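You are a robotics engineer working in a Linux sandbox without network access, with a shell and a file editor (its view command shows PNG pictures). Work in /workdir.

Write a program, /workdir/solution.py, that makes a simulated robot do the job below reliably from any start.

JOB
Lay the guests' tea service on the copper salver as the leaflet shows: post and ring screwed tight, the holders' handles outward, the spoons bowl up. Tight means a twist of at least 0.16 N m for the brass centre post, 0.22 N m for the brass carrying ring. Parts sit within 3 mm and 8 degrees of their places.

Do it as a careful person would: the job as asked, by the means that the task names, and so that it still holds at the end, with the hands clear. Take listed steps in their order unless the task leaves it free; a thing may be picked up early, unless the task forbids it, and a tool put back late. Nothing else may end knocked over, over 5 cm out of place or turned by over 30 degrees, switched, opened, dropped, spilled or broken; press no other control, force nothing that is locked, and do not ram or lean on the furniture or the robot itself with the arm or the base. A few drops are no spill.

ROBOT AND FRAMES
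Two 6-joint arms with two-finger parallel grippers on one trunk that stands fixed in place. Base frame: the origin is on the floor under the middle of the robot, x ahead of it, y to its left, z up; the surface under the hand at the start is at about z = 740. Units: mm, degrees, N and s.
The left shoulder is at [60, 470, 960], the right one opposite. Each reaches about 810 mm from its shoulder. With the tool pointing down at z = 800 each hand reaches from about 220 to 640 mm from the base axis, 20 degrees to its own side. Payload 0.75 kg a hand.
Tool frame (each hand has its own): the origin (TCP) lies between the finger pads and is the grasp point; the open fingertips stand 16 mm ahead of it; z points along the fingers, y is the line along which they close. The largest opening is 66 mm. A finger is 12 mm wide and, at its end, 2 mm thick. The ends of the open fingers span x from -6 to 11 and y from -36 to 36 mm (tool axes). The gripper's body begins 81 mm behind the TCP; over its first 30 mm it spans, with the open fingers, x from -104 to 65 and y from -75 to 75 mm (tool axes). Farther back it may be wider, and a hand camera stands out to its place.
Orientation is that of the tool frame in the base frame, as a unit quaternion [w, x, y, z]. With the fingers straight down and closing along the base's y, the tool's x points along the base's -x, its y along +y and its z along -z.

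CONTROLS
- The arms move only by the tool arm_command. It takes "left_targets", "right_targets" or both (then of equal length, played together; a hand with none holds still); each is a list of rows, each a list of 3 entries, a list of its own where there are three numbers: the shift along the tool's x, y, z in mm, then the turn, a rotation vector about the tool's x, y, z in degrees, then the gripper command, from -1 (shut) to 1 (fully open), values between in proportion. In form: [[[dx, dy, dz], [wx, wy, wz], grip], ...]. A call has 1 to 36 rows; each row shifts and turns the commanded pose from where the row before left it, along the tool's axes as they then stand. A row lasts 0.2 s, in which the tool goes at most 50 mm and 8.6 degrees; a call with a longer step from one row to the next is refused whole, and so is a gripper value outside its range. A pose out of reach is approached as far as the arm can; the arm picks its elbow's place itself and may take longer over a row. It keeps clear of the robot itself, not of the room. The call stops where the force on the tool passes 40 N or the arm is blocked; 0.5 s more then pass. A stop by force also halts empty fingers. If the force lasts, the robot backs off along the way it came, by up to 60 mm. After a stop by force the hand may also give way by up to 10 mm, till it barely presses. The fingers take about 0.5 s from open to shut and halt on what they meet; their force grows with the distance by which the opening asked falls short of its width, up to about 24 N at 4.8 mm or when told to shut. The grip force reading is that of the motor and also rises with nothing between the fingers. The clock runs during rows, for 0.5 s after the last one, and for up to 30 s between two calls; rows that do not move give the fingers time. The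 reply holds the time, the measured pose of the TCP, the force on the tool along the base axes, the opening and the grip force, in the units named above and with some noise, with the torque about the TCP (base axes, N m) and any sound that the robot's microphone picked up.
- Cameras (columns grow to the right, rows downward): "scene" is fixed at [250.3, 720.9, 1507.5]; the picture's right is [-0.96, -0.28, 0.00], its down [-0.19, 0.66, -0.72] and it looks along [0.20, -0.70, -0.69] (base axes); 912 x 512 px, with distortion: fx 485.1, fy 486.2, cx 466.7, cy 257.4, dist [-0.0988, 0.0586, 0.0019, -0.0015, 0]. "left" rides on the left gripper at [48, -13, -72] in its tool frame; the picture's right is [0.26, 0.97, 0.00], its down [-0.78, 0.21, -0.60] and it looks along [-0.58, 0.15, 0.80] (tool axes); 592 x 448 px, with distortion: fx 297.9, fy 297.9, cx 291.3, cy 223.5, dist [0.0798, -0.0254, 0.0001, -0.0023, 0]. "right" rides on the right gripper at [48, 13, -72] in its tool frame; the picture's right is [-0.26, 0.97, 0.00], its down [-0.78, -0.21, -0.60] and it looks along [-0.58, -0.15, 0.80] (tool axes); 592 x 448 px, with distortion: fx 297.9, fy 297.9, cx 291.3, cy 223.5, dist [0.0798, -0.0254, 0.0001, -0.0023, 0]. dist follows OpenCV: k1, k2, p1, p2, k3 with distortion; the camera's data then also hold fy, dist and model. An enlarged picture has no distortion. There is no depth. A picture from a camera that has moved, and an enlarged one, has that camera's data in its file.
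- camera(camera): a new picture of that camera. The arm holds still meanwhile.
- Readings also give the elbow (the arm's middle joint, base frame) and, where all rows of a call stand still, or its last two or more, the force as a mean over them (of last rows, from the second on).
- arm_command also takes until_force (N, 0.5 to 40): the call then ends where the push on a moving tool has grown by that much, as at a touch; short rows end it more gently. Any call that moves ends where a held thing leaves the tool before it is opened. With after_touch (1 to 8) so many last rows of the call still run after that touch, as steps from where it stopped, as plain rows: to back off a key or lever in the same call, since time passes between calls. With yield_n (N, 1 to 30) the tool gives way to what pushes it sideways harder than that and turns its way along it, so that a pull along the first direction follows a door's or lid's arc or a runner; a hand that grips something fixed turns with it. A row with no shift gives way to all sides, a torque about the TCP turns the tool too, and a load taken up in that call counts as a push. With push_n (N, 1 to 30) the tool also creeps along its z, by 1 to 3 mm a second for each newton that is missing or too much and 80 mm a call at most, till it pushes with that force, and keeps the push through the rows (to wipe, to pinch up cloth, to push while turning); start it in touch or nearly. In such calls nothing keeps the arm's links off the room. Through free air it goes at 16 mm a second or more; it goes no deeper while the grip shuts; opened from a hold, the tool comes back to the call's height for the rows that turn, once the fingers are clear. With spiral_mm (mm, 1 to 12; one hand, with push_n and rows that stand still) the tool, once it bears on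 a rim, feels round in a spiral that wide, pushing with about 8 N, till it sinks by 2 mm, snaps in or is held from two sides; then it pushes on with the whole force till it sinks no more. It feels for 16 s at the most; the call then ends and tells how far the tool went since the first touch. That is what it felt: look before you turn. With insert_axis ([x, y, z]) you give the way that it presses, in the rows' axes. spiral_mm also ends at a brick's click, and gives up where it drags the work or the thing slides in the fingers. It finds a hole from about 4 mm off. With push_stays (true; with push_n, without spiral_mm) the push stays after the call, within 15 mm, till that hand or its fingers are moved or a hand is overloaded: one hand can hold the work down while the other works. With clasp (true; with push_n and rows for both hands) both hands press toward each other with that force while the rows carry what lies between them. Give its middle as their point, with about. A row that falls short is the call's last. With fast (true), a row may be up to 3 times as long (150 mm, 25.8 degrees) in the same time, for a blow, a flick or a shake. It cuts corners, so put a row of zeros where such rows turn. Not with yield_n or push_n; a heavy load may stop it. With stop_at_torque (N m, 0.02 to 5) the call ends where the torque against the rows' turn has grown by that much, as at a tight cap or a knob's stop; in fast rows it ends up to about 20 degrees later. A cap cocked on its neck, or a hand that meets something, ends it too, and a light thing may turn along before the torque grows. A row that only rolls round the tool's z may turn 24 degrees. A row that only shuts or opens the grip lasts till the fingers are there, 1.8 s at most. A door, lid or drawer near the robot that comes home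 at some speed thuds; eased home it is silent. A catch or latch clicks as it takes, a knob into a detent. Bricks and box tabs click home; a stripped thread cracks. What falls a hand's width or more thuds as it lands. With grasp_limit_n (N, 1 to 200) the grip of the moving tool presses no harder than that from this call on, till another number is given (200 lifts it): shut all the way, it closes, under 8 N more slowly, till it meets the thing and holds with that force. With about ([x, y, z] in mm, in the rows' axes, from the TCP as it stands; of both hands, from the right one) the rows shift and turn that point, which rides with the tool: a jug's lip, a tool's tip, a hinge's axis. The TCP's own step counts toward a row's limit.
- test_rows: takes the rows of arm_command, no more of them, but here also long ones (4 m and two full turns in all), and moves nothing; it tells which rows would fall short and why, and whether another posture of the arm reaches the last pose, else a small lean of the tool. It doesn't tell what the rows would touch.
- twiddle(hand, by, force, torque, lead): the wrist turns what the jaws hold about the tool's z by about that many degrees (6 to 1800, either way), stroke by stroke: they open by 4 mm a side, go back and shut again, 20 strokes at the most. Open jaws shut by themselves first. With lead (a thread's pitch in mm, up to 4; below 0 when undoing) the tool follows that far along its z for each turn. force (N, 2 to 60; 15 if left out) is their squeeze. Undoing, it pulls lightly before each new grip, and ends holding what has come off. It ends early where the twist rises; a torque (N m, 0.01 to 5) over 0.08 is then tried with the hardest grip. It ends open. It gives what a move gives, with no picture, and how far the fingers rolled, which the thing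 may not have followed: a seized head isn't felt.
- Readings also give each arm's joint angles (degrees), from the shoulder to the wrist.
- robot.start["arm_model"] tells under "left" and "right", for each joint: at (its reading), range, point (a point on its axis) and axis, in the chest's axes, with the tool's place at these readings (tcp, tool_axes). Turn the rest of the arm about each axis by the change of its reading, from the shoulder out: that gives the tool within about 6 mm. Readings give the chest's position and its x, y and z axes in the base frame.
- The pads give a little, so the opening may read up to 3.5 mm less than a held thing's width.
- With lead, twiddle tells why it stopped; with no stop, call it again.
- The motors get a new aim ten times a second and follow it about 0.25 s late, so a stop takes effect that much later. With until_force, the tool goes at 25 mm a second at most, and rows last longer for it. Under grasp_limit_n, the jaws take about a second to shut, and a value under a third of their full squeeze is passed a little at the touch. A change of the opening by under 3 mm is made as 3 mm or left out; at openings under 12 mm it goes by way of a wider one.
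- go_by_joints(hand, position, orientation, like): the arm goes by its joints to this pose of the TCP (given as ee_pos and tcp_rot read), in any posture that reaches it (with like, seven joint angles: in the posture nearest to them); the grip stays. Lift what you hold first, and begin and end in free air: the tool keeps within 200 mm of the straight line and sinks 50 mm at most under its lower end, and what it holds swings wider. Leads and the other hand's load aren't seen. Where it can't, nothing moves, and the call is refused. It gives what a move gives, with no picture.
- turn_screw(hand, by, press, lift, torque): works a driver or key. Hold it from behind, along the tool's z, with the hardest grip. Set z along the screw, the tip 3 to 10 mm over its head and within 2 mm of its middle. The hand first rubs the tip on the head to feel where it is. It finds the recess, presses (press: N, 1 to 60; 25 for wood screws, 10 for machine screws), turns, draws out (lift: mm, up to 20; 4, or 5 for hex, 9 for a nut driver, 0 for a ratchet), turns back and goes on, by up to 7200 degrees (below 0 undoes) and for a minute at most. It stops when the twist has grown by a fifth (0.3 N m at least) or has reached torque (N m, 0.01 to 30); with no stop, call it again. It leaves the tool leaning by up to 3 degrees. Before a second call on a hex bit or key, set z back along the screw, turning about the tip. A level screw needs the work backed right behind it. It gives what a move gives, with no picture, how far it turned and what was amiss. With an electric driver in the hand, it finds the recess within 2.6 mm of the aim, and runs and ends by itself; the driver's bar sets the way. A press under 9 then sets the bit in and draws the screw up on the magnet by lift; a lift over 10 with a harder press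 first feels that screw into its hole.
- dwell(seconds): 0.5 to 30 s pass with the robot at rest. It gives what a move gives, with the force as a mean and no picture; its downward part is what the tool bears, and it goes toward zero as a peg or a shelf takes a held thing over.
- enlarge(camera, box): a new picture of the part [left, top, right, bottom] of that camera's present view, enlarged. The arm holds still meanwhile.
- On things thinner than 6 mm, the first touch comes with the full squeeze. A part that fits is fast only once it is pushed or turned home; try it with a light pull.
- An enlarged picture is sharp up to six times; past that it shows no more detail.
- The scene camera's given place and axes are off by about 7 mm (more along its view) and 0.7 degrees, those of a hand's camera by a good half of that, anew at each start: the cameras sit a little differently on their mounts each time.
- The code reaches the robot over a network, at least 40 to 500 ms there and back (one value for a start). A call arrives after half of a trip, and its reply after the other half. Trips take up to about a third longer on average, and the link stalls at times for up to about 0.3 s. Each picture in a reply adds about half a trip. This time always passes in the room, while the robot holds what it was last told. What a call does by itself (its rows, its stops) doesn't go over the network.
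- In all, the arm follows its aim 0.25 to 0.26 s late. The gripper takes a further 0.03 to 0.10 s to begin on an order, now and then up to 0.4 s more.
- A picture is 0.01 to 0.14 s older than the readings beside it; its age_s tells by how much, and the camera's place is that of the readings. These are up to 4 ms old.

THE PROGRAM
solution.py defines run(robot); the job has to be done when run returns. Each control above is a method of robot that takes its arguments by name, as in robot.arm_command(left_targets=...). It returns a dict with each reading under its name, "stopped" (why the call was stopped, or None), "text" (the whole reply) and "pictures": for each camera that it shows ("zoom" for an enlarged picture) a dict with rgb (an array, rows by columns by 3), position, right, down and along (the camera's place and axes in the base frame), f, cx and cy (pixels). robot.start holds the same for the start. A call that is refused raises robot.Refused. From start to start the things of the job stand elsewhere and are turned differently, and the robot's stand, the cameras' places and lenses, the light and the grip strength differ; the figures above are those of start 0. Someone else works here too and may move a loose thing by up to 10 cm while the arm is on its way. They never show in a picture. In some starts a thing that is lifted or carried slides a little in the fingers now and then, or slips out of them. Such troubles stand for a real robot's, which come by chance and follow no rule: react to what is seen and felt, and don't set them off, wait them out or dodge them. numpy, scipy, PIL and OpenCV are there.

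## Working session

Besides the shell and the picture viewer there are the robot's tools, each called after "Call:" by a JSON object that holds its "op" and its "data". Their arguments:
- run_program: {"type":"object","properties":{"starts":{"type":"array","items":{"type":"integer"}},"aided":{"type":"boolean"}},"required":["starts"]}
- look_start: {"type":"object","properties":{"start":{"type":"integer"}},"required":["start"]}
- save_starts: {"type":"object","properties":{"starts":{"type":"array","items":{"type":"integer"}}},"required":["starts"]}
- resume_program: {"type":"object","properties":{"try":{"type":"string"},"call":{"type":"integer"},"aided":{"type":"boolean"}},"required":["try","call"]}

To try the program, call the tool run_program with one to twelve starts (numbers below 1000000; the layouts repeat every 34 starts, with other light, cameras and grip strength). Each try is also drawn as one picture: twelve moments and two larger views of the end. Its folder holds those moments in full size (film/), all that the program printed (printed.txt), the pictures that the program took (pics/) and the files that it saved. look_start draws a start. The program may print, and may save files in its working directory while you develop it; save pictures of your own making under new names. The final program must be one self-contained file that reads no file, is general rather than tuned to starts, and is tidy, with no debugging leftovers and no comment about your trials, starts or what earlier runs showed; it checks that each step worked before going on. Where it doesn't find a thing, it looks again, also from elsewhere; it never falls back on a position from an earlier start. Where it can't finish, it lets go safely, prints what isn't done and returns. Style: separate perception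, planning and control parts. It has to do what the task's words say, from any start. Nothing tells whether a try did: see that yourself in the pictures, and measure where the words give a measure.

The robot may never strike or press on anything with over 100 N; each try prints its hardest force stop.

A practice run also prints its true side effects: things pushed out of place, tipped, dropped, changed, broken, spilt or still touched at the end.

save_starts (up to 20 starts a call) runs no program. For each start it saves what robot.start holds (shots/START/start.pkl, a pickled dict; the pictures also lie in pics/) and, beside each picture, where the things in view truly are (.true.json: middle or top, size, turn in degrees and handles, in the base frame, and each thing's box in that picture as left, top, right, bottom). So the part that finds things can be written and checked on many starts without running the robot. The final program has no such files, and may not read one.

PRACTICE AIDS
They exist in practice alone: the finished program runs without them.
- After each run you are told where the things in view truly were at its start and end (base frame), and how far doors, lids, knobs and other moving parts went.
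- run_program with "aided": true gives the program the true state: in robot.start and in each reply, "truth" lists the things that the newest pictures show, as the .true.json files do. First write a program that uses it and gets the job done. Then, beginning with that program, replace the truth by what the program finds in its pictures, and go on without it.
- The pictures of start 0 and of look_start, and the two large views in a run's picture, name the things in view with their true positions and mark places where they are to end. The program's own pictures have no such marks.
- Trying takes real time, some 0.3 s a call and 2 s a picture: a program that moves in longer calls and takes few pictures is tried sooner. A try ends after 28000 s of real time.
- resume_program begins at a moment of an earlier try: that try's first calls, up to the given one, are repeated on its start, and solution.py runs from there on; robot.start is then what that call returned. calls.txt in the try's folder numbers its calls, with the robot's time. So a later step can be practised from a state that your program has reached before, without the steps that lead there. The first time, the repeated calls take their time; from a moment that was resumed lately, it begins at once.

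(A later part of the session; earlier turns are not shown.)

```bash
cd /workdir && wc -l src/*.py && diff -r src src_039 | head -120
```

```text
   197 src/a_geometry.py
   345 src/b_models.py
   771 src/c_perception.py
   531 src/d_planning.py
   217 src/e_control.py
   562 src/f_job.py
  2623 total
diff -r src/c_perception.py src_039/c_perception.py
575,578c575,577
< def preferring(likely, others, margin):
<     """The best of the likely fits, unless one of the others has more support by the margin."""
<     merits = [support(matches) + margin for _, matches in likely] + [support(matches) for _, matches in others]
<     return (likely + others)[np.argmax(merits)]
---
> def rather_at_rest(free, resting, margin):
>     """The best of the fits of a thing at rest, unless the free fit has more support by the margin."""
>     return max([free] + resting, key=lambda fitted: support(fitted[1]) - margin * (fitted is free))
594c593
<     return preferring(resting, [free], 0.15 if sunk or former is not None else 0.06)
---
>     return rather_at_rest(free, resting, 0.15 if sunk or former is not None else 0.06)
675c674
<     return preferring(fits[:1], fits[1:], 0.1)
---
>     return fits[-1] if support(fits[-1][1]) > support(fits[0][1]) + 0.1 else fits[0]
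692c691
<     return preferring([fit_oriented(world, views, kind, rest, RESTING_SPREAD, thing, 300) for rest in rests], [free], 0.12)
---
>     return rather_at_rest(free, [fit_oriented(world, views, kind, rest, RESTING_SPREAD, thing, 300) for rest in rests], 0.12)
750d748
< SPOON_SLIPS = (0, -7, -14, 7)   # along its handle, whose edges would fit anywhere
761d758
<     guesses = tool @ in_hand @ shift(z=SPOON_SLIPS if kind is SPOON and not edge_on else [0])
763,764c760
<         expected, *slipped = (fit_thing(world, views, kind, guess, looseness * spread, search=search, frame=tool) for guess in guesses)
<         pose, matches = preferring([expected], slipped, 0.04)
---
>         pose, matches = fit_thing(world, views, kind, tool @ in_hand, looseness * spread, search=search, frame=tool)
```

```bash
cd /workdir && cat src/f_job.py
```

```text
# ======================================================================================================================
# The job
# ======================================================================================================================

SEARCH_AREA = np.array([[-200.0, -445.0], [262.0, 485.0]])      # in the mat's frame
LANES = {"left": (170, 280, 60, 220), "right": (-60, 30, -150, -10)}    # the y from which each hand may see the salver
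SNUG = 0.13                 # N m; a thing that turns freely reads less than this, with the wrist's friction
MOST_STROKES = 24           # twice what a thread takes
PRESS = 2.5                 # how far the aim passes a thing's seat as it is set down
STILL_SOCKETED = 18.0       # a spoon that has risen by less is surely still in its tube or stand
COLUMN_TOP = 935.0          # of the post with the ring on it
MOST_TRIES = 12             # for each place
MOST_PULLS = 5              # at the salver
MISHAPS = (Setback, ValueError, IndexError)     # the latter two where a fit or a plan has no solution


def alike(one, other, distance, angle):
    step = to_step(inverse(one) @ other)
    return norm(step[:3]) < distance and norm(step[3:]) < angle


def tight_enough(torques, wanted):
    """Whether the torques read so far make sure of the wanted one: the last three by far, or several as the fingers slip."""
    last = np.sort(torques[-7:])
    return np.mean(torques[-3:]) > wanted + 0.11 or last[0] > SNUG and last[-3:].mean() > wanted + 0.07


def pointing_down(hand, x, y, z):
    return joints_for(hand, shift(x, y, z) @ turn(Y, np.pi))


class Job:
    """One arm works at a time, while the idle one waits aside or is out `watching`.

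    `held` is the thing in the working hand and `grasp` the way it is held, or is about to be. `traces` are the spots
    where things were lost that haven't been looked for yet, and `astray` tells that the salver has been lost.
    """

    def __init__(self, robot):
        self.world = World()
        self.arms = {hand: Arm(robot, hand, self.world.calibration) for hand in SIDE}
        self.arm, self.held, self.grasp = self.arms["right"], None, None
        self.traces, self.penalties, self.astray, self.watching = [], {}, False, False
        self.uncalibrated = list(SIDE)

    @property
    def in_hand(self):
        return inverse(self.grasp.pose)

    @property
    def idle(self):
        return next(arm for arm in self.arms.values() if arm is not self.arm)

    # Moving

    def unseen(self):
        """The height up to which there may be things that haven't been found."""
        missing = [kind for kind in KINDS if len(self.world.of_kind(kind)) + bool(self.held and self.held.kind is kind) < kind.count]
        return max([MAT_Z + kind.height for kind in missing] + [COLUMN_TOP * self.astray])

    def reach(self, tool):
        return joints_for(self.arm.hand, within_reach(self.arm.hand, tool)[0])

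    def route(self, joints, arm):
        """The legs of a free way for an arm and its load to the joint angles, or None."""
        clutter, load = Clutter(self.world), np.zeros((0, 3))
        if arm is self.idle:
            clutter.keep_off(self.arm.hand, self.arm.joints, 110)
        elif self.held:
            load = carry(self.in_hand, self.held.kind.skin)
        return plan_route(clutter, arm.hand, arm.joints, joints, max(arm.gap, arm.opening), load,
                          max(CARRY_HEIGHT, self.unseen() + 15))

    def go(self, joints, arm=None):
        """Takes an arm over everything to the joint angles; unless another is given, the working one."""
        arm = arm or self.arm
        if arm is self.arm and self.watching:
            self.park(self.idle)
        legs = self.route(joints, arm)
        if legs is None:
            raise Setback(f"the {arm.hand} arm finds no free way")
        arm.trim, self.watching = np.eye(4), arm is self.idle
        for leg, speed in zip(legs, (BRISK, BRISK, STEADY)):
            if np.ptp(leg, axis=0).max() > 0.3 * DEG:
                arm.follow(leg, speed)

    def park(self, arm):
        self.go(pointing_down(arm.hand, 300, 600 * SIDE[arm.hand], 1060), arm)
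        self.watching = False

    def use(self, hand):
        if self.arm is not self.arms[hand]:
            self.park(self.arm)
            self.arm = self.arms[hand]

    # Looking

    def look(self):
        """A view from where the hand stands, which also tells where the hand and the salver truly are."""
        view = self.arm.picture()
        if not self.world.locate(view, self.held and (self.held.kind, self.in_hand)) and view.salver_due > 100:
            self.astray = True
            raise Setback("the salver isn't where it was")
        self.arm.agree_with(view)
        return view

    def overview(self):
        """Looks for the salver from high up."""
        hand = self.arm.hand
        x, y = self.world.calibration.salver()[:2, 3] + RANDOM.normal(size=2) * 25
        self.go(pointing_down(hand, np.clip(x - 220, 230, 290), np.clip(y, min(LANES[hand]), max(LANES[hand]) - 20), 1020))
        self.world.calibration.loosen_mat(15)
        self.astray = False
        self.look()

    def find_salver(self, hand):
        """Calibrates a hand's camera on its fingers, and its arm on the salver."""
        self.use(hand)
        mounted, views = False, 0
        for i, lane in enumerate(2 * LANES[hand]):
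            self.go(pointing_down(hand, 260 + 50 * (i // 4), lane, 1010))
            view = self.arm.picture()
            mounted = mounted or self.world.calibration.fit_mount(view)
            if mounted and self.world.locate(view):
                self.world.views.append(view)
                views += 1
            if views == 2:
                self.uncalibrated.remove(hand)
                return self.scan(*SEARCH_AREA, 1.4, [hand])
        raise Setback("the salver isn't to be seen")

    def scan(self, low, high, looks, hands=None):
        """Takes views of a region of the mat's frame, till they show each spot about so many times."""
        x, y = grid(*np.linspace(low, high, 32).T)
        for hand in hands or sorted(SIDE, key=lambda hand: hand != self.arm.hand):
            for _ in range(8):
                spots = carry(self.world.calibration.mat(), np.column_stack([x, y, 0 * x]))
                needs = np.clip(looks + 0 * x - sum(coverage(view.hand, view.camera, spots) for view in self.world.views), 0, 1)
                needs *= (spots[:, 1] * SIDE[hand] > 30 * SIDE[hand] - 20) * (spots[:, 0] > 180)
                needs *= np.where(self.world.beyond_mat(spots).max(1) < 30, 1, 0.5)
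                if needs.sum() < 0.03 * len(spots):
                    break
                joints, gain = plan_look(Clutter(self.world, unseen=self.unseen()), hand, self.arms[hand].joints, spots, needs,
                                         self.world.views)
                if gain < 0.015 * len(spots):
                    break
                self.use(hand)
                self.arm.opening = FULL_OPENING
                self.go(joints)
                self.world.views.append(self.look())

    def search(self):
        """Looks for what is missing: about the spots where it was lost, then everywhere, more and more closely."""
        spots = [carry(inverse(self.world.calibration.mat()), trace)[:2] for trace in self.traces]
        stages = [(spot - reach, spot + reach, looks, least, True)
                  for reach, looks, least in ((80, 1.4, 0.88), (150, 2.2, 0.8)) for spot in spots]
        stages += [(*SEARCH_AREA, looks, least, bool(spots) or looks > 3) for looks, least in ((1.4, 0.85), (2.6, 0.78), (3.8, 0.7))]
        for low, high, looks, least, anyhow in stages:
            if self.world.missing():
                self.scan(low, high, looks)
                recognise(self.world, low, high, least, anyhow)
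        self.traces = []

    def lose(self, things):
        """Strikes off things that aren't where they were thought to be."""
        for thing in things:
            self.world.things.remove(thing)
            self.traces.append(thing.middle)
        if things:
            self.world.views.clear()
            raise Setback(f"the {things[0].kind.name} isn't where it was")

    def sight(self, thing):
        """Looks at a thing from where the hand stands, corrects its pose, and checks its neighbours."""
        view = self.look()
        views = [view] + (self.watch() if self.watching else [])
        self.lose(vanished(self.world, view) if presence(measure(self.world, views, thing)) > SEEN else [thing])

    def watch(self):
        """The idle hand's view from where it stands: one if it shows the salver or the mat, else none."""
        view = self.idle.picture()
        view.beside = self.arm.hand, self.arm.tool, self.arm.gap
        return [view] if self.world.locate(view) else []

    def watch_spoon(self):
        """The idle hand's views of the held spoon: about along the line on which the fingers close, then across that."""
        arm, idle, views = self.arm, self.idle, []
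        pose, direction = arm.tool @ self.in_hand, arm.tool[:3, 1]
        clutter = Clutter(self.world, unseen=self.unseen()).keep_off(arm.hand, arm.joints, 160)
        for _ in range(2):
            postures = plan_watch(self.world, clutter, idle.hand, idle.joints, pose, direction)
            joints = next((joints for joints in postures if self.route(joints, idle)), None)
            if joints is not None:
                self.go(joints, idle)
                views += self.watch()
                direction = unit(np.cross(UP, (idle.tool @ CAMERA_MOUNT[idle.hand] - pose)[:3, 3]))
        return views

    def measure_held(self, closely):
        """Looks how the thing sits in the hand. A close look at a spoon, which its own camera sees edge on, takes both."""
        kind = self.held.kind
        views = self.watch_spoon() if closely and kind is SPOON and not self.arm.empty else []
        in_hand = None if self.arm.empty else fit_held(self.world, [self.look()] + views, kind, self.in_hand)
        if in_hand is not None:
            self.grasp = self.grasp.shifted_to(inverse(in_hand))
        elif self.arm.empty or not self.grasp.suits(self.arm.gap):
            raise Setback(f"the {kind.name} isn't between the fingers")

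    # Handling

    def grip_for(self, plan, near=None):
        """Chooses the grasp for a plan, and returns the tool's pose for it."""
        penalty = self.penalties.get((plan.thing, plan.hand), 0)
        grip = plan_grip(self.world, plan, penalty, near)
        if grip is None:
            raise Setback(f"there is no grip on the {plan.thing.kind.name}")
        plan.grasp = grasps_of(plan.thing.kind)[grip[0]]
        return grip[1]

    def approach(self, plan):
        """Brings the open fingers to just before the plan's thing, looking at it on the way; returns the tool's goal."""
        self.use(plan.hand)
        arm, thing = self.arm, plan.thing
        tool = self.grip_for(plan)
        for _ in range(3):
            arm.opening = max(plan.grasp.opening, 40)
            self.go(self.reach(tool @ shift(z=-plan.grasp.back)))
            self.sight(thing)
            tool = self.grip_for(plan, tool)
            if alike(arm.tool, tool @ shift(z=-plan.grasp.back), 14, 14 * DEG):
                break
        else:
            raise Setback(f"the hand doesn't come to rest before the {thing.kind.name}")
        self.grasp, arm.opening = plan.grasp, plan.grasp.opening
        arm.slide(tool @ shift(z=8 - self.grasp.back))
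        arm.slide(tool @ shift(z=-self.grasp.depth - 4))
        level, before = self.grasp.pose[2, 3] * UP, thing.pose
        self.sight(thing)
        if thing.kind is HOLDER and abs(yaw_of(inverse(before) @ thing.pose)) > 10 * DEG:
            raise Setback("the holder's handle isn't where it was")
        tool = shift(*carry(thing.pose, level) - carry(before, level)) @ tool
        arm.settle(tool @ shift(z=-self.grasp.depth - 4), tolerances=(1, 4, 1.5))
        return tool

    def close_on(self, thing, tool):
        """Takes hold of the thing with the tool at a pose. For a lying spoon, the fingertips feel for the ground."""
        arm = self.arm
        arm.slide(tool, SLOW)
        if thing.kind is SPOON and not thing.socketed:
            arm.dip(tool, FINGERTIP * UP, PRESS)
        else:
            arm.settle(tool)
        arm.set_opening(0, thing.kind.mass, LIGHT_GRIP if thing.socketed else FULL_GRIP)
        miss = inverse(tool) @ arm.tool
        miss[1, 3] = 0
        self.held, self.grasp = thing, self.grasp.shifted_to(self.grasp.pose @ miss)
        self.world.things.remove(thing)
        self.world.views.clear()
        if arm.gap < 2 or not self.grasp.suits(arm.gap):
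            self.let_go()
            raise Setback(f"the fingers didn't close on the {thing.kind.name}")

    def draw_out(self, depth):
        """Lifts the held spoon out of its socket, where it would jam unless it is upright and only lightly held."""
        arm, pose = self.arm, self.arm.tool @ self.in_hand
        waist = carry(pose, 18 * UP)
        upright = turned_about(waist, np.cross(pose[:3, 2], UP)) @ arm.tool
        arm.slide(upright, SLOW, carry(self.in_hand, 18 * UP))
        self.world.calibration.loosen_mat(1.0)
        self.lift(depth)
        arm.set_opening(0, self.held.kind.mass)

    def lift(self, depth):
        """Lifts the held thing out of a place of that depth; in steps, as a lagging shoulder would drag it sideways."""
        arm, start, foot = self.arm, self.arm.tool, self.in_hand[:3, 3]
        for rise in np.linspace(0, depth + HOVER, max(int(depth / 13), 0) + 2)[1:]:
            goal = shift(z=rise) @ start
            arm.slide(goal, point=foot)
            if arm.tool[2, 3] < goal[2, 3] - 6:
                arm.settle(goal, foot, (3, 5, 3))
            if arm.tool[2, 3] < goal[2, 3] - 9:
                raise Setback(f"the {self.held.kind.name} doesn't come up")

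    def bring(self, places):
        """Carries the held thing to hover over the first of the places that it can go in; returns that and the pose."""
        arm, tool = self.arm, None
        for _ in range(6):
            arrived = tool is not None
            self.measure_held(arrived)
            release = plan_release(Clutter(self.world), arm.hand, self.grasp, places(), tool)
            if release is None:
                raise Setback(f"there is no way to put the {self.held.kind.name} down")
            place, pose = release
            tool, foot = pose @ self.grasp.pose, self.in_hand[:3, 3]
            hover = within_reach(arm.hand, shift(z=place.depth + HOVER) @ tool, foot)[0]
            if arrived and alike(arm.tool, hover, 7, 4 * DEG):
                return place, pose
            if alike(arm.tool, hover, 18, 15 * DEG):
                arm.slide(hover, point=foot)
            else:
                self.go(self.reach(hover))
        raise Setback(f"the {self.held.kind.name} doesn't come to rest over its place")

    def lower(self, place, pose):
        """Lowers the held thing into its place, step by step. Returns by how much it stays too high."""
        arm, foot, tool = self.arm, self.in_hand[:3, 3], pose @ self.grasp.pose

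        def height():
            return carry(arm.tool, foot)[2] - pose[2, 3]

        entry = shift(z=max(place.depth - 1, 0)) @ tool
        poised = arm.way_along(entry[None], foot)[0]
        poised[1] -= 8 / lever_of(arm.hand, poised)
        arm.follow(poised, SLOW)
        goal = max(place.depth - 6, -PRESS)
        arm.dip(entry, foot, max(place.depth - 1, 0) - goal)
        stalls = 0
        while stalls < 2 and (goal > -PRESS or height() > 1.5):
            stalls = stalls + 1 if height() > goal + 3.5 else 0
            goal = max(goal if stalls else height() - 10, -PRESS)
            arm.slide(shift(z=goal) @ tool, SLOW, foot, 2 * DEG, pressing=True)
        return height()

    def beside_socket(self, place):
        """Whether the held thing is a spoon that has gone down beside its socket rather than into it."""
        if self.held.kind is not SPOON or not place.depth:
            return False
        self.measure_held(True)
        return norm((carry(self.arm.tool @ self.in_hand, place.depth * UP) - place.pose[:3, 3])[:2]) > 6.5

    def put(self, places):
        """Sets the held thing into the first of the places that it can go in, feeling about if it catches on the rim."""
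        for nudge in ((0, 0), (0, 0), (1.3, 0), (0, 1.3), (-1.3, 0), (0, -1.3)):
            place, pose = self.bring(places)
            height = self.lower(place, shift(*nudge) @ pose)
            self.world.calibration.loosen_salver(1.5 * (place.name is not None))
            if height < 3 + THREAD_DEPTH * (place.skew_cost > 0) and not self.beside_socket(place):
                self.held.place = place.name
                return
            self.lift(place.depth - height)
        raise Setback(f"the {self.held.kind.name} doesn't go in")

    def screw(self):
        """Screws the held thing home stroke by stroke, pressing down so that the salver doesn't turn along."""
        arm, thing, torques = self.arm, self.held, [0.0] * 7
        for _ in range(MOST_STROKES):
            posture, runout = arm.reading, self.grasp.runout
            end = min(posture[5] + (2 * np.arcsin(3.5 / runout) if runout > 3.5 else np.inf), JOINT_HIGH[5])
            while arm.reading[5] < end - 6 * DEG and arm.gap > self.grasp.width - 4:
                snug = max(torques[-4:]) > SNUG
                torques.append(arm.twist(posture, min(end - arm.reading[5], (5 if snug else 22) * DEG), 9 if snug else 4))
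                thing.tight = tight_enough(torques, TIGHT[thing.kind])
                if thing.tight:
                    return
            self.regrip()
        raise Setback(f"the {thing.kind.name} doesn't get tight")

    def regrip(self):
        """Lets go of a thing on its thread, winds the wrist back and takes hold again."""
        arm, thing = self.arm, self.held
        self.let_go(FULL_OPENING - 10)
        room = arm.reading[5] - JOINT_LOW[5]
        arm.roll(-(room - room % thing.kind.period if thing.kind.period else room))
        self.world.calibration.loosen_salver(1.5)
        self.sight(thing)
        seat = self.world.calibration.salver() @ LAYOUT[thing.kind][0]
        seat = shift(*seat[:3, 3] + UP * np.clip(thing.pose[2, 3] - seat[2, 3], 0, THREAD_DEPTH))
        spins = yaw_of(thing.pose) + (np.array([0, np.pi]) if thing.kind.period else circle(360))
        self.grasp = grasps_of(thing.kind)[grasps_of(thing.kind).runout.argmin()]
        tools = seat @ turn(Z, spins) @ self.grasp.pose
        self.close_on(thing, tools[norm(to_step(inverse(arm.tool) @ tools)[:, 3:]).argmin()])

    def let_go(self, opening=None):
        """Opens the fingers on the held thing, which is then thought to be where it was."""
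        arm, thing = self.arm, self.held
        arm.relax()
        thing.pose, self.held = arm.tool @ self.in_hand, None
        self.world.things.append(thing)
        arm.set_opening(opening or self.grasp.opening)

    def withdraw(self):
        """Draws the open fingers back from a thing."""
        grasp, self.grasp = self.grasp, None
        self.arm.slide(self.arm.tool @ shift(z=-grasp.back))
        self.arm.set_opening(max(grasp.opening, 40))

    def leave(self):
        """Lets go of the held thing, draws back, and looks where it has come to sit."""
        thing = self.held
        self.let_go()
        self.withdraw()
        self.sight(thing)
        thing.place = self.world.place_of(thing)

    def draw_salver(self, hand, tool, pull):
        """Slides the salver by the `pull`, with the tool at a pose on one of its tubes."""
        self.use(hand)
        arm, salver = self.arm, self.world.calibration.salver()
        arm.opening = PULL_OPENING
        self.go(self.reach(tool @ shift(z=-PULL_BACK)))
        self.look()
        if not alike(salver, self.world.calibration.salver(), 5, 3 * DEG):
            raise Setback("the salver isn't where it was")
        arm.slide(tool, SLOW)
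        arm.settle(tool, tolerances=(1.5, 1.5, 1.5))
        start = arm.tool
        try:
            arm.set_opening(0)
            if arm.empty:
                raise Setback("the fingers didn't close on the salver's tube")
            arm.slide(shift(*pull) @ start, SLOW)
        finally:
            self.world.push_salver((arm.tool - start)[:3, 3] * [1, 1, 0])
            arm.relax()
            arm.set_opening(PULL_OPENING)
            arm.slide(arm.tool @ shift(z=-PULL_BACK))
        self.look()

    def candidates(self, kind, name):
        """The thing that sits in a place, if one does, or else those that may be put there: first what is in the way."""
        seated, loose = self.world.at_place(kind, name), [thing for thing in self.world.of_kind(kind) if thing.place is None]
        return [seated] if seated else [thing for thing in loose if self.world.on_salver(thing)] or loose

    def fill(self, kind, name):
        """One move towards having a thing of the kind sit in the place of that name, and tight if it has a thread.

        What is stacked on the thing is first set aside.
        """
        things = self.candidates(kind, name)
        cover = next(filter(None, map(self.world.cover_of, things)), None)
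        if cover:
            cover.place = None
            self.transfer([cover], lambda: stopovers(self.world, cover)[0])
        elif things:
            self.transfer(things, lambda: next(place for place in places_for(self.world, kind) if place.name == name))
        else:
            raise Setback(f"no {kind.name} is to be seen")

    def transfer(self, things, goal):
        """Takes one of the things to the place that `goal` gives, or else to a stopover on the way there."""
        def places():
            first = plan.via or goal()
            if plan.tipping:
                first.allow_tipping()
            return [first] + stopovers(self.world, thing)

        kind, plan = things[0].kind, None
        for close in (np.inf, CLOSE_COST):
            plan = plan or plan_transfer(self.world, things, goal(), self.penalties, close)
        if plan is None:
            self.penalties.clear()
            raise Setback(f"there is no way to move the {kind.name}")
        thing, depth = plan.thing, origin_of(self.world, plan.thing).depth
        try:
            self.close_on(thing, self.approach(plan))
            if thing.place is None:
                (self.draw_out if thing.socketed else self.lift)(depth)
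                self.put(places)
            if kind in TIGHT and thing.place is not None and plan.grasp.coaxial:
                self.screw()
            self.leave()
            if plan.via:
                thing.place = None
            elif thing.place is None and goal().name is not None:
                raise Setback(f"the {kind.name} doesn't sit in its place")
        except Setback:
            self.penalties[thing, plan.hand] = self.penalties.get((thing, plan.hand), 0) + plan.misgivings()
            raise

    def recover(self):
        """Frees the working hand after a setback: what it still holds is set down, and it draws back."""
        arm, thing = self.arm, self.held
        if thing and arm.empty:
            self.traces.append(carry(arm.tool @ self.in_hand, thing.kind.shape.centre))
            self.held = None
        elif thing:
            moved = (arm.tool @ self.in_hand - thing.pose)[:3, 3]
            guided = STILL_SOCKETED if thing.socketed else origin_of(self.world, thing).depth + 3
            if thing.place is None and norm(moved[:2]) < 8 and moved[2] < guided:
                arm.slide(shift(z=-moved[2]) @ arm.tool, SLOW)
            elif thing.place is None:
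                if self.astray:
                    self.overview()
                self.put(lambda: stopovers(self.world, thing) + last_resorts(self.world, thing, arm.tool @ self.in_hand))
            self.leave()
        if self.grasp:
            self.withdraw()
        if self.astray:
            self.overview()

    def inspect(self, slack):
        """Looks the salver over from several sides; what is out of place, with that slack, is then due again.

        A glass hardly shows under its lid, which tells where it is.
        """
        self.world.views.clear()
        centre = carry(inverse(self.world.calibration.mat()), self.world.calibration.salver()[:3, 3])[:2]
        self.scan(centre - 100, centre + 100, 2.2)
        gone = []
        for thing in self.world.movable():
            if not self.world.on_salver(thing) or thing.kind is GLASS and self.world.cover_of(thing):
                continue
            matches = measure(self.world, self.world.views, thing)
            if presence(matches) > SEEN:
                thing.place = self.world.place_of(thing, slack)
            elif presence(matches) < ABSENT and matches[:, 1].sum() > 80:
                gone.append(thing)
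        self.lose(gone)

    def due(self):
        """The kinds and the names of the places that are still to be done, in the leaflet's order."""
        sitting = {(thing.kind, thing.place) for thing in self.world.things if thing.tight or thing.kind not in TIGHT}
        return [(kind, place.name) for kind in KINDS for place in places_for(self.world, kind) if (kind, place.name) not in sitting]

    def lay(self):
        """Works through the leaflet, and starts a step anew where it goes wrong.

        The salver is inspected at the end, and more strictly before the holders are filled.
        """
        tries, unchecked = collections.Counter(), None
        while self.due() or unchecked:
            kind, name = (self.due() or [(None, None)])[0]
            tries[kind, name] += 1
            if tries[kind, name] > MOST_TRIES:
                return
            try:
                self.recover()
                while self.uncalibrated:
                    self.find_salver(self.uncalibrated[0])
                if self.traces or kind and not self.candidates(kind, name):
                    self.search()
                if kind is None or kind is GLASS and unchecked is HOLDER:
                    self.inspect(0.9 if kind else 1.25)
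                    unchecked = None
                elif tries[SALVER] < MOST_PULLS and (pull := plan_pull(self.world)):
                    tries[SALVER] += 1
                    self.draw_salver(*pull)
                elif (kind, name) in self.due():
                    unchecked = kind
                    self.fill(kind, name)
            except MISHAPS as mishap:
                print(f"Setback: {mishap}.")

    def finish(self):
        """Leaves the hands empty and clear."""
        for _ in range(3):
            try:
                self.recover()
                self.park(self.arm)
                return
            except MISHAPS as mishap:
                print(f"Setback: {mishap}.")


def run(robot):
    job = Job(robot)
    job.lay()
    job.finish()
    undone = collections.Counter(kind.name for kind, _ in job.due())
    print("Not done: " + ", ".join(f"{count} x {name}" for name, count in undone.items()) if undone else "The service is laid.")
```

```bash
cd /workdir && sed -n 500,771p src/c_perception.py
```

```text
    spins = (np.pi / 2 + np.array([-0.9, 0.9]) * np.pi / 2) if kind is HOLDER else np.zeros(1)
    heading, spin = grid(circle(30), spins)
    return turn(Z, heading) @ turn(X, lean * DEG) @ turn(Z, spin)


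def stood(kind, turns, spots, levels):
    """Poses with the given orientations, their middles over the spots and their lowest points at the levels."""
    middle, lowest = carry(turns, kind.shape.centre), carry(turns, kind.hull)[..., 2].min(-1)
    return shift(spots[:, 0, None] - middle[:, 0], spots[:, 1, None] - middle[:, 1], levels[:, None] - lowest) @ turns


def rest_poses(world, kind, lean, spots):
    """The poses in which a loose thing may rest over the spots, also propped on the mat's edge."""
    turns = rest_turns(kind, lean)
    poses = [stood(kind, turns, spots, world.level(spots))]
    beyond, mat = world.beyond_mat(spots), world.calibration.mat()
    outward = np.sign(carry(inverse(mat), spots)[:, :2])
    for axis, side, prop in itertools.product((X, Y), (-1, 1), (12 * DEG, 24 * DEG)):
        near = spots[(np.abs(beyond[:, axis] - 12) < 22) & (beyond[:, 1 - axis] < 15) & (outward[:, axis] == side)]
        tipped = turned_about(np.zeros(3), np.cross(UP, mat[:3, axis] * side) * prop) @ turns
        poses.append(stood(kind, tipped, near, np.full(len(near), TABLE_Z)))
    return np.concatenate([group.reshape(-1, 4, 4) for group in poses])


def settled(world, kind, pose):
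    """The pose set exactly into a rest on flat ground if it is close to one, else None."""
    lean = min(kind.rests, key=lambda rest: abs(rest * DEG - tilt_of(pose))) * DEG
    middle = carry(pose, kind.shape.centre)
    rest = turned_about(middle, unit(np.cross(UP, pose[:3, 2])) * (lean - tilt_of(pose))) @ pose
    if kind.period == np.pi and np.sin(lean) > 0.5:
        rest = rest @ turn(Z, -np.arctan(rest[2, 0] / rest[2, 1]))
    points = carry(rest, kind.hull)
    gaps = points[:, 2] - world.level(points)
    flat = np.ptp(world.level(np.vstack([points[gaps < gaps.min() + 0.5].mean(0), middle]))) == 0
    return shift(z=-gaps.min()) @ rest if flat and abs(lean - tilt_of(pose)) < 5 * DEG and -9 < gaps.min() < 4 else None


LOOSE_SPREAD = (4, 4, 3, 6 * DEG, 6 * DEG, 12 * DEG)
RESTING_SPREAD = (4, 4, 0.4, 0.4 * DEG, 0.4 * DEG, 12 * DEG)
BRASS = np.array([0, -0.67, 0.8])        # the blend of a view's features that is high for yellow and low for red
VIEW_SLACK = 1.0                # by how much the views of a survey disagree
SEEN, ABSENT = 0.6, 0.42        # the presence from which a known thing counts as seen, and that under which it is gone


def handle_shown(view, pose, others):
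    """For each spin of a holder at a pose in the camera's frame, how much of its handle shows as a bar of brass.

    A second row tells how much of it would be in view.
    """
    samples = view.shown(HANDLES, pose, others + [(HOLDER_CUP, pose)])
    if not len(samples):
        return np.zeros((2, len(HANDLE_SPINS)))
    points = carry(pose, samples[:, :3])
    across = unit(np.cross(points, samples[:, 3:6] @ pose[:3, :3].T))
    offsets = np.array([-1.4, 0, 1.4, -5.5, -4.8, -4.2, 4.2, 4.8, 5.5])
    taps = view.project(points[:, None] + offsets[:, None] * across[:, None]).astype(np.float32)
    bar, *sides = cv2.remap(view.features, taps, None, cv2.INTER_LINEAR).reshape(-1, 3, 3, 3).mean(2).swapaxes(0, 1)
    merits = np.min([(bar @ BRASS + 0.05) / 0.05, *(((bar - sides) @ BRASS + 0.03) / 0.04), *((norm(bar - sides) - 0.08) / 0.15)], 0)
    return np.array([np.bincount(samples[:, 7].astype(int), share * samples[:, 6], len(HANDLE_SPINS))
                     for share in (np.clip(merits, -0.3, 1), 1)])


def fit_oriented(world, views, kind, pose, spread, thing, search=0, slack=0.0):
    """As fit_thing, but an upright holder is turned to where the views show its handle.

    A known one is rather not turned by much, and all the less where its handle is out of view.
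    """
    if kind is not HOLDER or tilt_of(pose) > 40 * DEG:
        return fit_thing(world, views, kind, pose, spread, thing, search, slack=slack)
    pose = fit_thing(world, views, kind, pose, (*spread[:5], 0.3 * DEG), thing, search, slack=slack)[0]
    scores, in_view = sum(handle_shown(view, inverse(view.camera) @ pose, world.occluders(view, thing)) for view in views)
    scores += bool(thing) * (0.5 + 0.4 * (len(views) - in_view[0])) * np.exp(-0.5 * (HANDLE_SPINS / (15 * DEG)) ** 2)
    return fit_thing(world, views, kind, pose @ turn(Z, HANDLE_SPINS[scores.argmax()]), (*spread[:5], 2 * DEG), thing, slack=slack)


def preferring(likely, others, margin):
    """The best of the likely fits, unless one of the others has more support by the margin."""
    merits = [support(matches) + margin for _, matches in likely] + [support(matches) for _, matches in others]
    return (likely + others)[np.argmax(merits)]


def refine(world, views, kind, pose, thing=None):
    """Fits a loose thing near the pose, as resting flat if the views allow it. Returns the pose and its matches."""
    merits = {view: view.sees(carry(inverse(view.camera) @ pose, kind.skin[::10])).mean()
              * (1 - norm(view.camera[:3, 3] - pose[:3, 3]) / 600) for view in views}
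    views = sorted((view for view in views if merits[view] > max(0.08, 0.5 * max(merits.values()))), key=merits.get)[-3:]
    if not views:
        return pose, NO_MATCHES
    slack = VIEW_SLACK * (len(views) > 1)
    free = fit_oriented(world, views, kind, pose, LOOSE_SPREAD, thing, 300, slack)
    near, former = settled(world, kind, free[0]), settled(world, kind, pose) if thing else None
    resting = [fit_oriented(world, views, kind, rest, RESTING_SPREAD, thing, search, slack)
               for rest, search in ((near, 0), (former, 300)) if rest is not None]
    sunk = near is not None and near[2, 3] > free[0][2, 3] + 2
    return preferring(resting, [free], 0.15 if sunk or former is not None else 0.06)


def overlaps(kind, pose, thing):
    """Whether a thing of the kind at the pose would take up another one's room."""
    inner = kind.shape.centre + 0.7 * (kind.skin[::4] - kind.shape.centre)
    points = carry(inverse(thing.pose) @ pose, inner)
    return np.mean(np.all(points @ thing.kind.faces[:, :3].T + thing.kind.faces[:, 3] < 0, 1)) > 0.12


def busy_spots(world, views, low, high, step=4.0):
    """The spots of a region of the mat's frame that no view shows to be bare and that some view shows at all."""
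    x, y = grid(np.arange(low[0], high[0], step), np.arange(low[1], high[1], step))
    spots = carry(world.calibration.mat(), np.column_stack([x, y, np.full(len(x), 8.0)]))
    bare, shown = np.zeros(len(spots), bool), np.zeros(len(spots), bool)
    for view in views:
        maps, ahead = view.response_maps(), carry(inverse(view.camera), spots)
        to_edge = cv2.distanceTransform(((maps.max(0) < 30) & maps.any(0)).astype(np.uint8), cv2.DIST_L2, 3)
        column, row = np.clip(view.project(ahead), 0, view.size - 1).astype(int).T
        seen = maps[:, row, column].any(0) & (ahead[:, 2] > 40) & (norm(ahead) < 480)
        bare |= seen & (to_edge[row, column] * ahead[:, 2] / view.focal > 30)
        shown |= seen
    return spots[shown & ~bare]


def distinctness(world, views, kind, pose):
    """How well the edges of a thing at the pose stand out from clutter; nothing for a glass without its blue band."""
    responses, weights, tints = [0.0], [1.0], [[-1.0]]
    for view in views:
        seen = inverse(view.camera) @ pose
        samples = view.visible_edges(kind.shape, seen, world.occluders(view), 2)
        if norm(seen[:3, 3]) < 450 and len(samples) > 20:
            band = carry(seen, GLASS_BAND)
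            columns, rows = view.project(band[view.sees(band)]).round().astype(int).T
            responses, weights = responses + [view.response(samples, seen[None])[0]], weights + [samples[:, 6].sum()]
            tints.append(np.max([view.features[rows + i, columns + j, 1] for i, j in zip(*grid(*[np.arange(-1, 2)] * 2))], 0))
    return np.average(responses, weights=weights) * (kind is not GLASS or np.percentile(np.concatenate(tints), 88) > 0.03)


def detect(world, views, kind, lean, spots, least):
    """Adds to the world the things of the kind with that lean which the views show, while some are missing.

    Their support and distinctness have to add up to the `least`.
    """
    for thing in world.things:
        if thing.place is None and thing.kind is not SPOON:
            spots = spots[norm(spots[:, :2] - thing.middle[:2]) > 0.75 * thing.kind.hull[:, 1].max() + 4]
    if not len(spots) or len(world.of_kind(kind)) >= kind.count:
        return
    poses = rest_poses(world, kind, lean, spots)
    poses = poses[np.argsort(-evidence(views, kind, poses, 6))[:max(3000, len(poses) // 40)]]
    scores = evidence(views, kind, poses)
    candidates = []
    for _ in range(kind.count - len(world.of_kind(kind)) + 4):
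        if not len(poses) or scores.max() < 0.03:
            break
        pose = poses[scores.argmax()]
        apart = norm(carry(poses, kind.shape.centre) - carry(pose, kind.shape.centre)) > 14
        poses, scores = poses[apart], scores[apart]
        pose, matches = refine(world, views, kind, pose)
        if support(matches) > 0.45 * least and matches[:, 0].sum() > 25:
            candidates.append((support(matches) + distinctness(world, views, kind, pose), pose))
    for merit, pose in sorted(candidates, key=lambda candidate: -candidate[0]):
        if (merit > least and len(world.of_kind(kind)) < kind.count
                and not any(overlaps(kind, pose, thing) for thing in world.things)):
            world.things.append(Thing(kind, pose))
            for view in views:
                view.discount(kind.shape, pose)


def fit_spoon(world, views, pose, thing=None):
    """Fits a spoon that stands in a stand or a tube near the pose, however it leans. Returns the pose and its matches."""
    socket = min(world.sockets(), key=lambda socket: norm(socket[:2, 3] - pose[:2, 3]))
    if norm(socket[:2, 3] - pose[:2, 3]) > 12:
        return pose, NO_MATCHES
    fits = []
    for spins in [[yaw_of(pose)]] * bool(thing) + [circle(24)[:12]]:
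        lean, heading, spin = grid(np.array([0, 4 * DEG]), circle(6), spins)
        poses = shift(*socket[:3, 3]) @ turn(Z, heading) @ turn(X, lean) @ turn(Z, spin - heading)
        fits.append(fit_thing(world, views, SPOON, poses[evidence(views, SPOON, poses).argmax()],
                              (0.8, 0.8, 0.5, 2.5 * DEG, 2.5 * DEG, 10 * DEG), thing, 300, shift(*socket[:3, 3] + 20 * UP)))
    return preferring(fits[:1], fits[1:], 0.1)


def fit_seated(world, views, kind, pose, thing=None):
    """Fits a thing that stands near the pose, in or on another one; as sitting level if the views allow it.

    Returns its pose and the matches.
    """
    if kind is SPOON:
        return fit_spoon(world, views, pose, thing)
    if kind.period == np.pi and not thing:
        spun = pose @ turn(Z, circle(72)[:36])
        pose = spun[evidence(views, kind, spun).argmax()]
    free = fit_oriented(world, views, kind, pose, (2, 2, 3, 3 * DEG, 3 * DEG, 6 * DEG), thing, 300)
    height = MAT_Z + LAYOUT[kind][0, 2, 3]
    rests = [shift(*carry(near, kind.height / 2 * UP)[:2], height) @ turn(Z, yaw_of(near)) for near in (free[0], pose)
             if kind not in TIGHT and tilt_of(near) < 7 * DEG and abs(near[2, 3] - height) < 4]
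    return preferring([fit_oriented(world, views, kind, rest, RESTING_SPREAD, thing, 300) for rest in rests], [free], 0.12)


def measure(world, views, thing):
    """Corrects the pose of a known thing, if the views show it there. Returns the matches."""
    if thing.place is not None or thing.socketed:
        pose, matches = fit_seated(world, views, thing.kind, thing.pose, thing)
    else:
        pose, matches = refine(world, views, thing.kind, thing.pose, thing)
    if presence(matches) > SEEN:
        thing.pose = pose
    return matches


def vanished(world, view):
    """The known things of which the view should show a good part, and that aren't there."""
    gone = []
    for thing in world.movable():
        pose = inverse(view.camera) @ thing.pose
        if norm(pose[:3, 3]) < 330 and view.sees(carry(pose, thing.kind.skin[::10])).mean() > 0.6:
            samples = view.visible_edges(thing.kind.shape, pose, world.occluders(view, thing))
            if samples[:, 6].sum() > 60:
                distance, clarity, _ = view.misfit(samples, pose, 2.0)
                if samples[:, 6] @ (clarity * (np.abs(distance) < 2)) < 0.5 * samples[:, 6].sum():
                    fitted = fit_thing(world, [view], thing.kind, thing.pose, LOOSE_SPREAD, thing, 300)
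                    gone += [thing] * int(presence(fitted[1]) < ABSENT)
    return gone


USUAL_RESTS = ((HOLDER, 0), (DISH, 0), (LID, 0), (GLASS, 0), (POST, 0), (RING, 0), (RING, 99), (GLASS, 86))


def recognise(world, low, high, least, anyhow):
    """Adds the missing things that the world's views show in a region of the mat's frame; `least` is as for detect.

    With `anyhow`, they may also be on the salver, or lie in a way that only a fall brings about.
    """
    salver, spots = world.calibration.salver(), busy_spots(world, world.views, low, high)
    for view, (shape, pose) in itertools.product(world.views, world.bodies()):
        view.discount(shape, pose)
    seats = [(SPOON, socket) for socket in world.empty_sockets() if anyhow or norm((socket - salver)[:2, 3]) > SALVER_RADIUS]
    seats += [(kind, pose) for kind in KINDS[:-1] if anyhow
              for place, pose in enumerate(salver @ LAYOUT[kind]) if not world.at_place(kind, place)]
    fits = [(kind, *fit_seated(world, world.views, kind, seat)) for kind, seat in seats if kind in world.missing()]
    for kind, pose, matches in sorted(fits, key=lambda fitted: -presence(fitted[2])):
        if kind in world.missing() and presence(matches) > (0.76 if anyhow else SEEN):
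            world.things.append(Thing(kind, pose))
            world.things[-1].place = world.place_of(world.things[-1])
    x, y, _ = carry(inverse(world.calibration.mat()), spots).T
    pictured = (x > LEAFLET_FOOT - 8) & (y > LEAFLET_SPAN[0]) & (y < LEAFLET_SPAN[1] - 75)
    spots = spots[~pictured & (anyhow | (norm(spots[:, :2] - salver[:2, 3]) > SALVER_RADIUS + 8))]
    unusual = tuple((kind, lean) for kind in KINDS for lean in kind.rests if (kind, lean) not in USUAL_RESTS + ((SPOON, 0),))
    for kind, lean in USUAL_RESTS + unusual * anyhow:
        detect(world, world.views, kind, lean, spots, least)


HELD_SPREAD = (2.5, 0.8, 2, 3 * DEG, 5 * DEG, 5 * DEG)
EDGE_ON_SPREAD = (0.2, 0.8, 0.2, 3 * DEG, 0.1 * DEG, 2 * DEG)       # a hand's own camera can't tell how a spoon swings
SPOON_SLIPS = (0, -7, -14, 7)   # along its handle, whose edges would fit anywhere
SPOON_IN_VIEW = 60              # the weight of edges that show, unless the fingers hide the handle


def fit_held(world, views, kind, in_hand):
    """The pose in the tool's frame of a thing between the fingers, near the given one; None if it isn't seen there.

    The first of the views is that of the hand itself.
    """
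    tool, opening, edge_on = views[0].tool, views[0].opening, kind is SPOON and len(views) == 1
    spread = np.array(EDGE_ON_SPREAD if edge_on else HELD_SPREAD)
    guesses = tool @ in_hand @ shift(z=SPOON_SLIPS if kind is SPOON and not edge_on else [0])
    for looseness, search in ((1, 300), (2.2, 3000), (5, 10000)):
        expected, *slipped = (fit_thing(world, views, kind, guess, looseness * spread, search=search, frame=tool) for guess in guesses)
        pose, matches = preferring([expected], slipped, 0.04)
        if edge_on and matches[0, 1] < SPOON_IN_VIEW:
            break
        width, middle = pinch(carry(inverse(tool) @ pose, kind.fine_skin), opening + 8)
        seen = min(presence(matches), presence(matches[len(views) > 1:])) > SEEN + 0.04 * looseness
        if seen and abs(width - opening) < 5 and abs(middle) < 3:
            return inverse(tool) @ pose
    return None
```

```bash
cd /workdir && cat dev/t91.py; cat dev/t89.py | head -60; cat dev/ed.py
```

```text
from t90 import *
for r in sys.argv[1:]:
    for own,ws in cases(r):
        w,v,held=look(r,own); vs=[v]+[look(r,n)[1] for n in ws]; tool=v.tool; o=''
        for s in (0,-8,-16):
            p,m=fit_thing(w,vs,SPOON,tool@held[1]@shift(z=s),np.array(HELD_SPREAD),search=300,frame=tool); ih=inverse(tool)@p
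            o+=' | d%4.0f s%.2f p%.2f pw%.2f w%4.1f'%(norm(ih[:3,3]),support(m),presence(m),presence(m[1:]),pinch(carry(ih,SPOON.fine_skin),v.opening+8)[0])
        print(r[-2:],'%4d'%own,'gap',v.opening,o,flush=True)
from rp import *
r=sys.argv[1]
for spec in sys.argv[2:]:
    own,ws=spec.split(':'); w,v,held=look(r,int(own)); vs=[v]+[look(r,int(n))[1] for n in ws.split(',') if n]
    tool=v.tool; print(own)
    for s in (7,0,-7,-14,-21):
        p,m=fit_thing(w,vs,SPOON,tool@held[1]@shift(z=s),np.array(HELD_SPREAD),search=300,frame=tool); ih=inverse(tool)@p
        print('  ',s,ih[:3,3],round(norm(ih[:3,3]),1),'sup',round(support(m),2),'pre',round(presence(m),2),round(presence(m[1:]),2),m[:,0].round(),m[:,1].round(),pinch(carry(ih,SPOON.fine_skin),v.opening+8))

def sub(path, old, new):
    path = '/workdir/src/' + {p[0]: p for p in __import__('os').listdir('/workdir/src')}[path] if len(path) == 1 else path
    s = open(path).read()
    assert s.count(old) == 1, (path, old, s.count(old))
    open(path, 'w').write(s.replace(old, new))
def block(path, start, end, new):
    """replace from the start marker up to (not including) the end marker"""
    path = '/workdir/src/' + {p[0]: p for p in __import__('os').listdir('/workdir/src')}[path] if len(path) == 1 else path
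    s = open(path).read()
    assert s.count(start) == 1, (path, start, s.count(start))
    a = s.index(start); b = s.index(end, a + len(start)) if end else len(s)
    open(path, 'w').write(s[:a] + new + s[b:])
```

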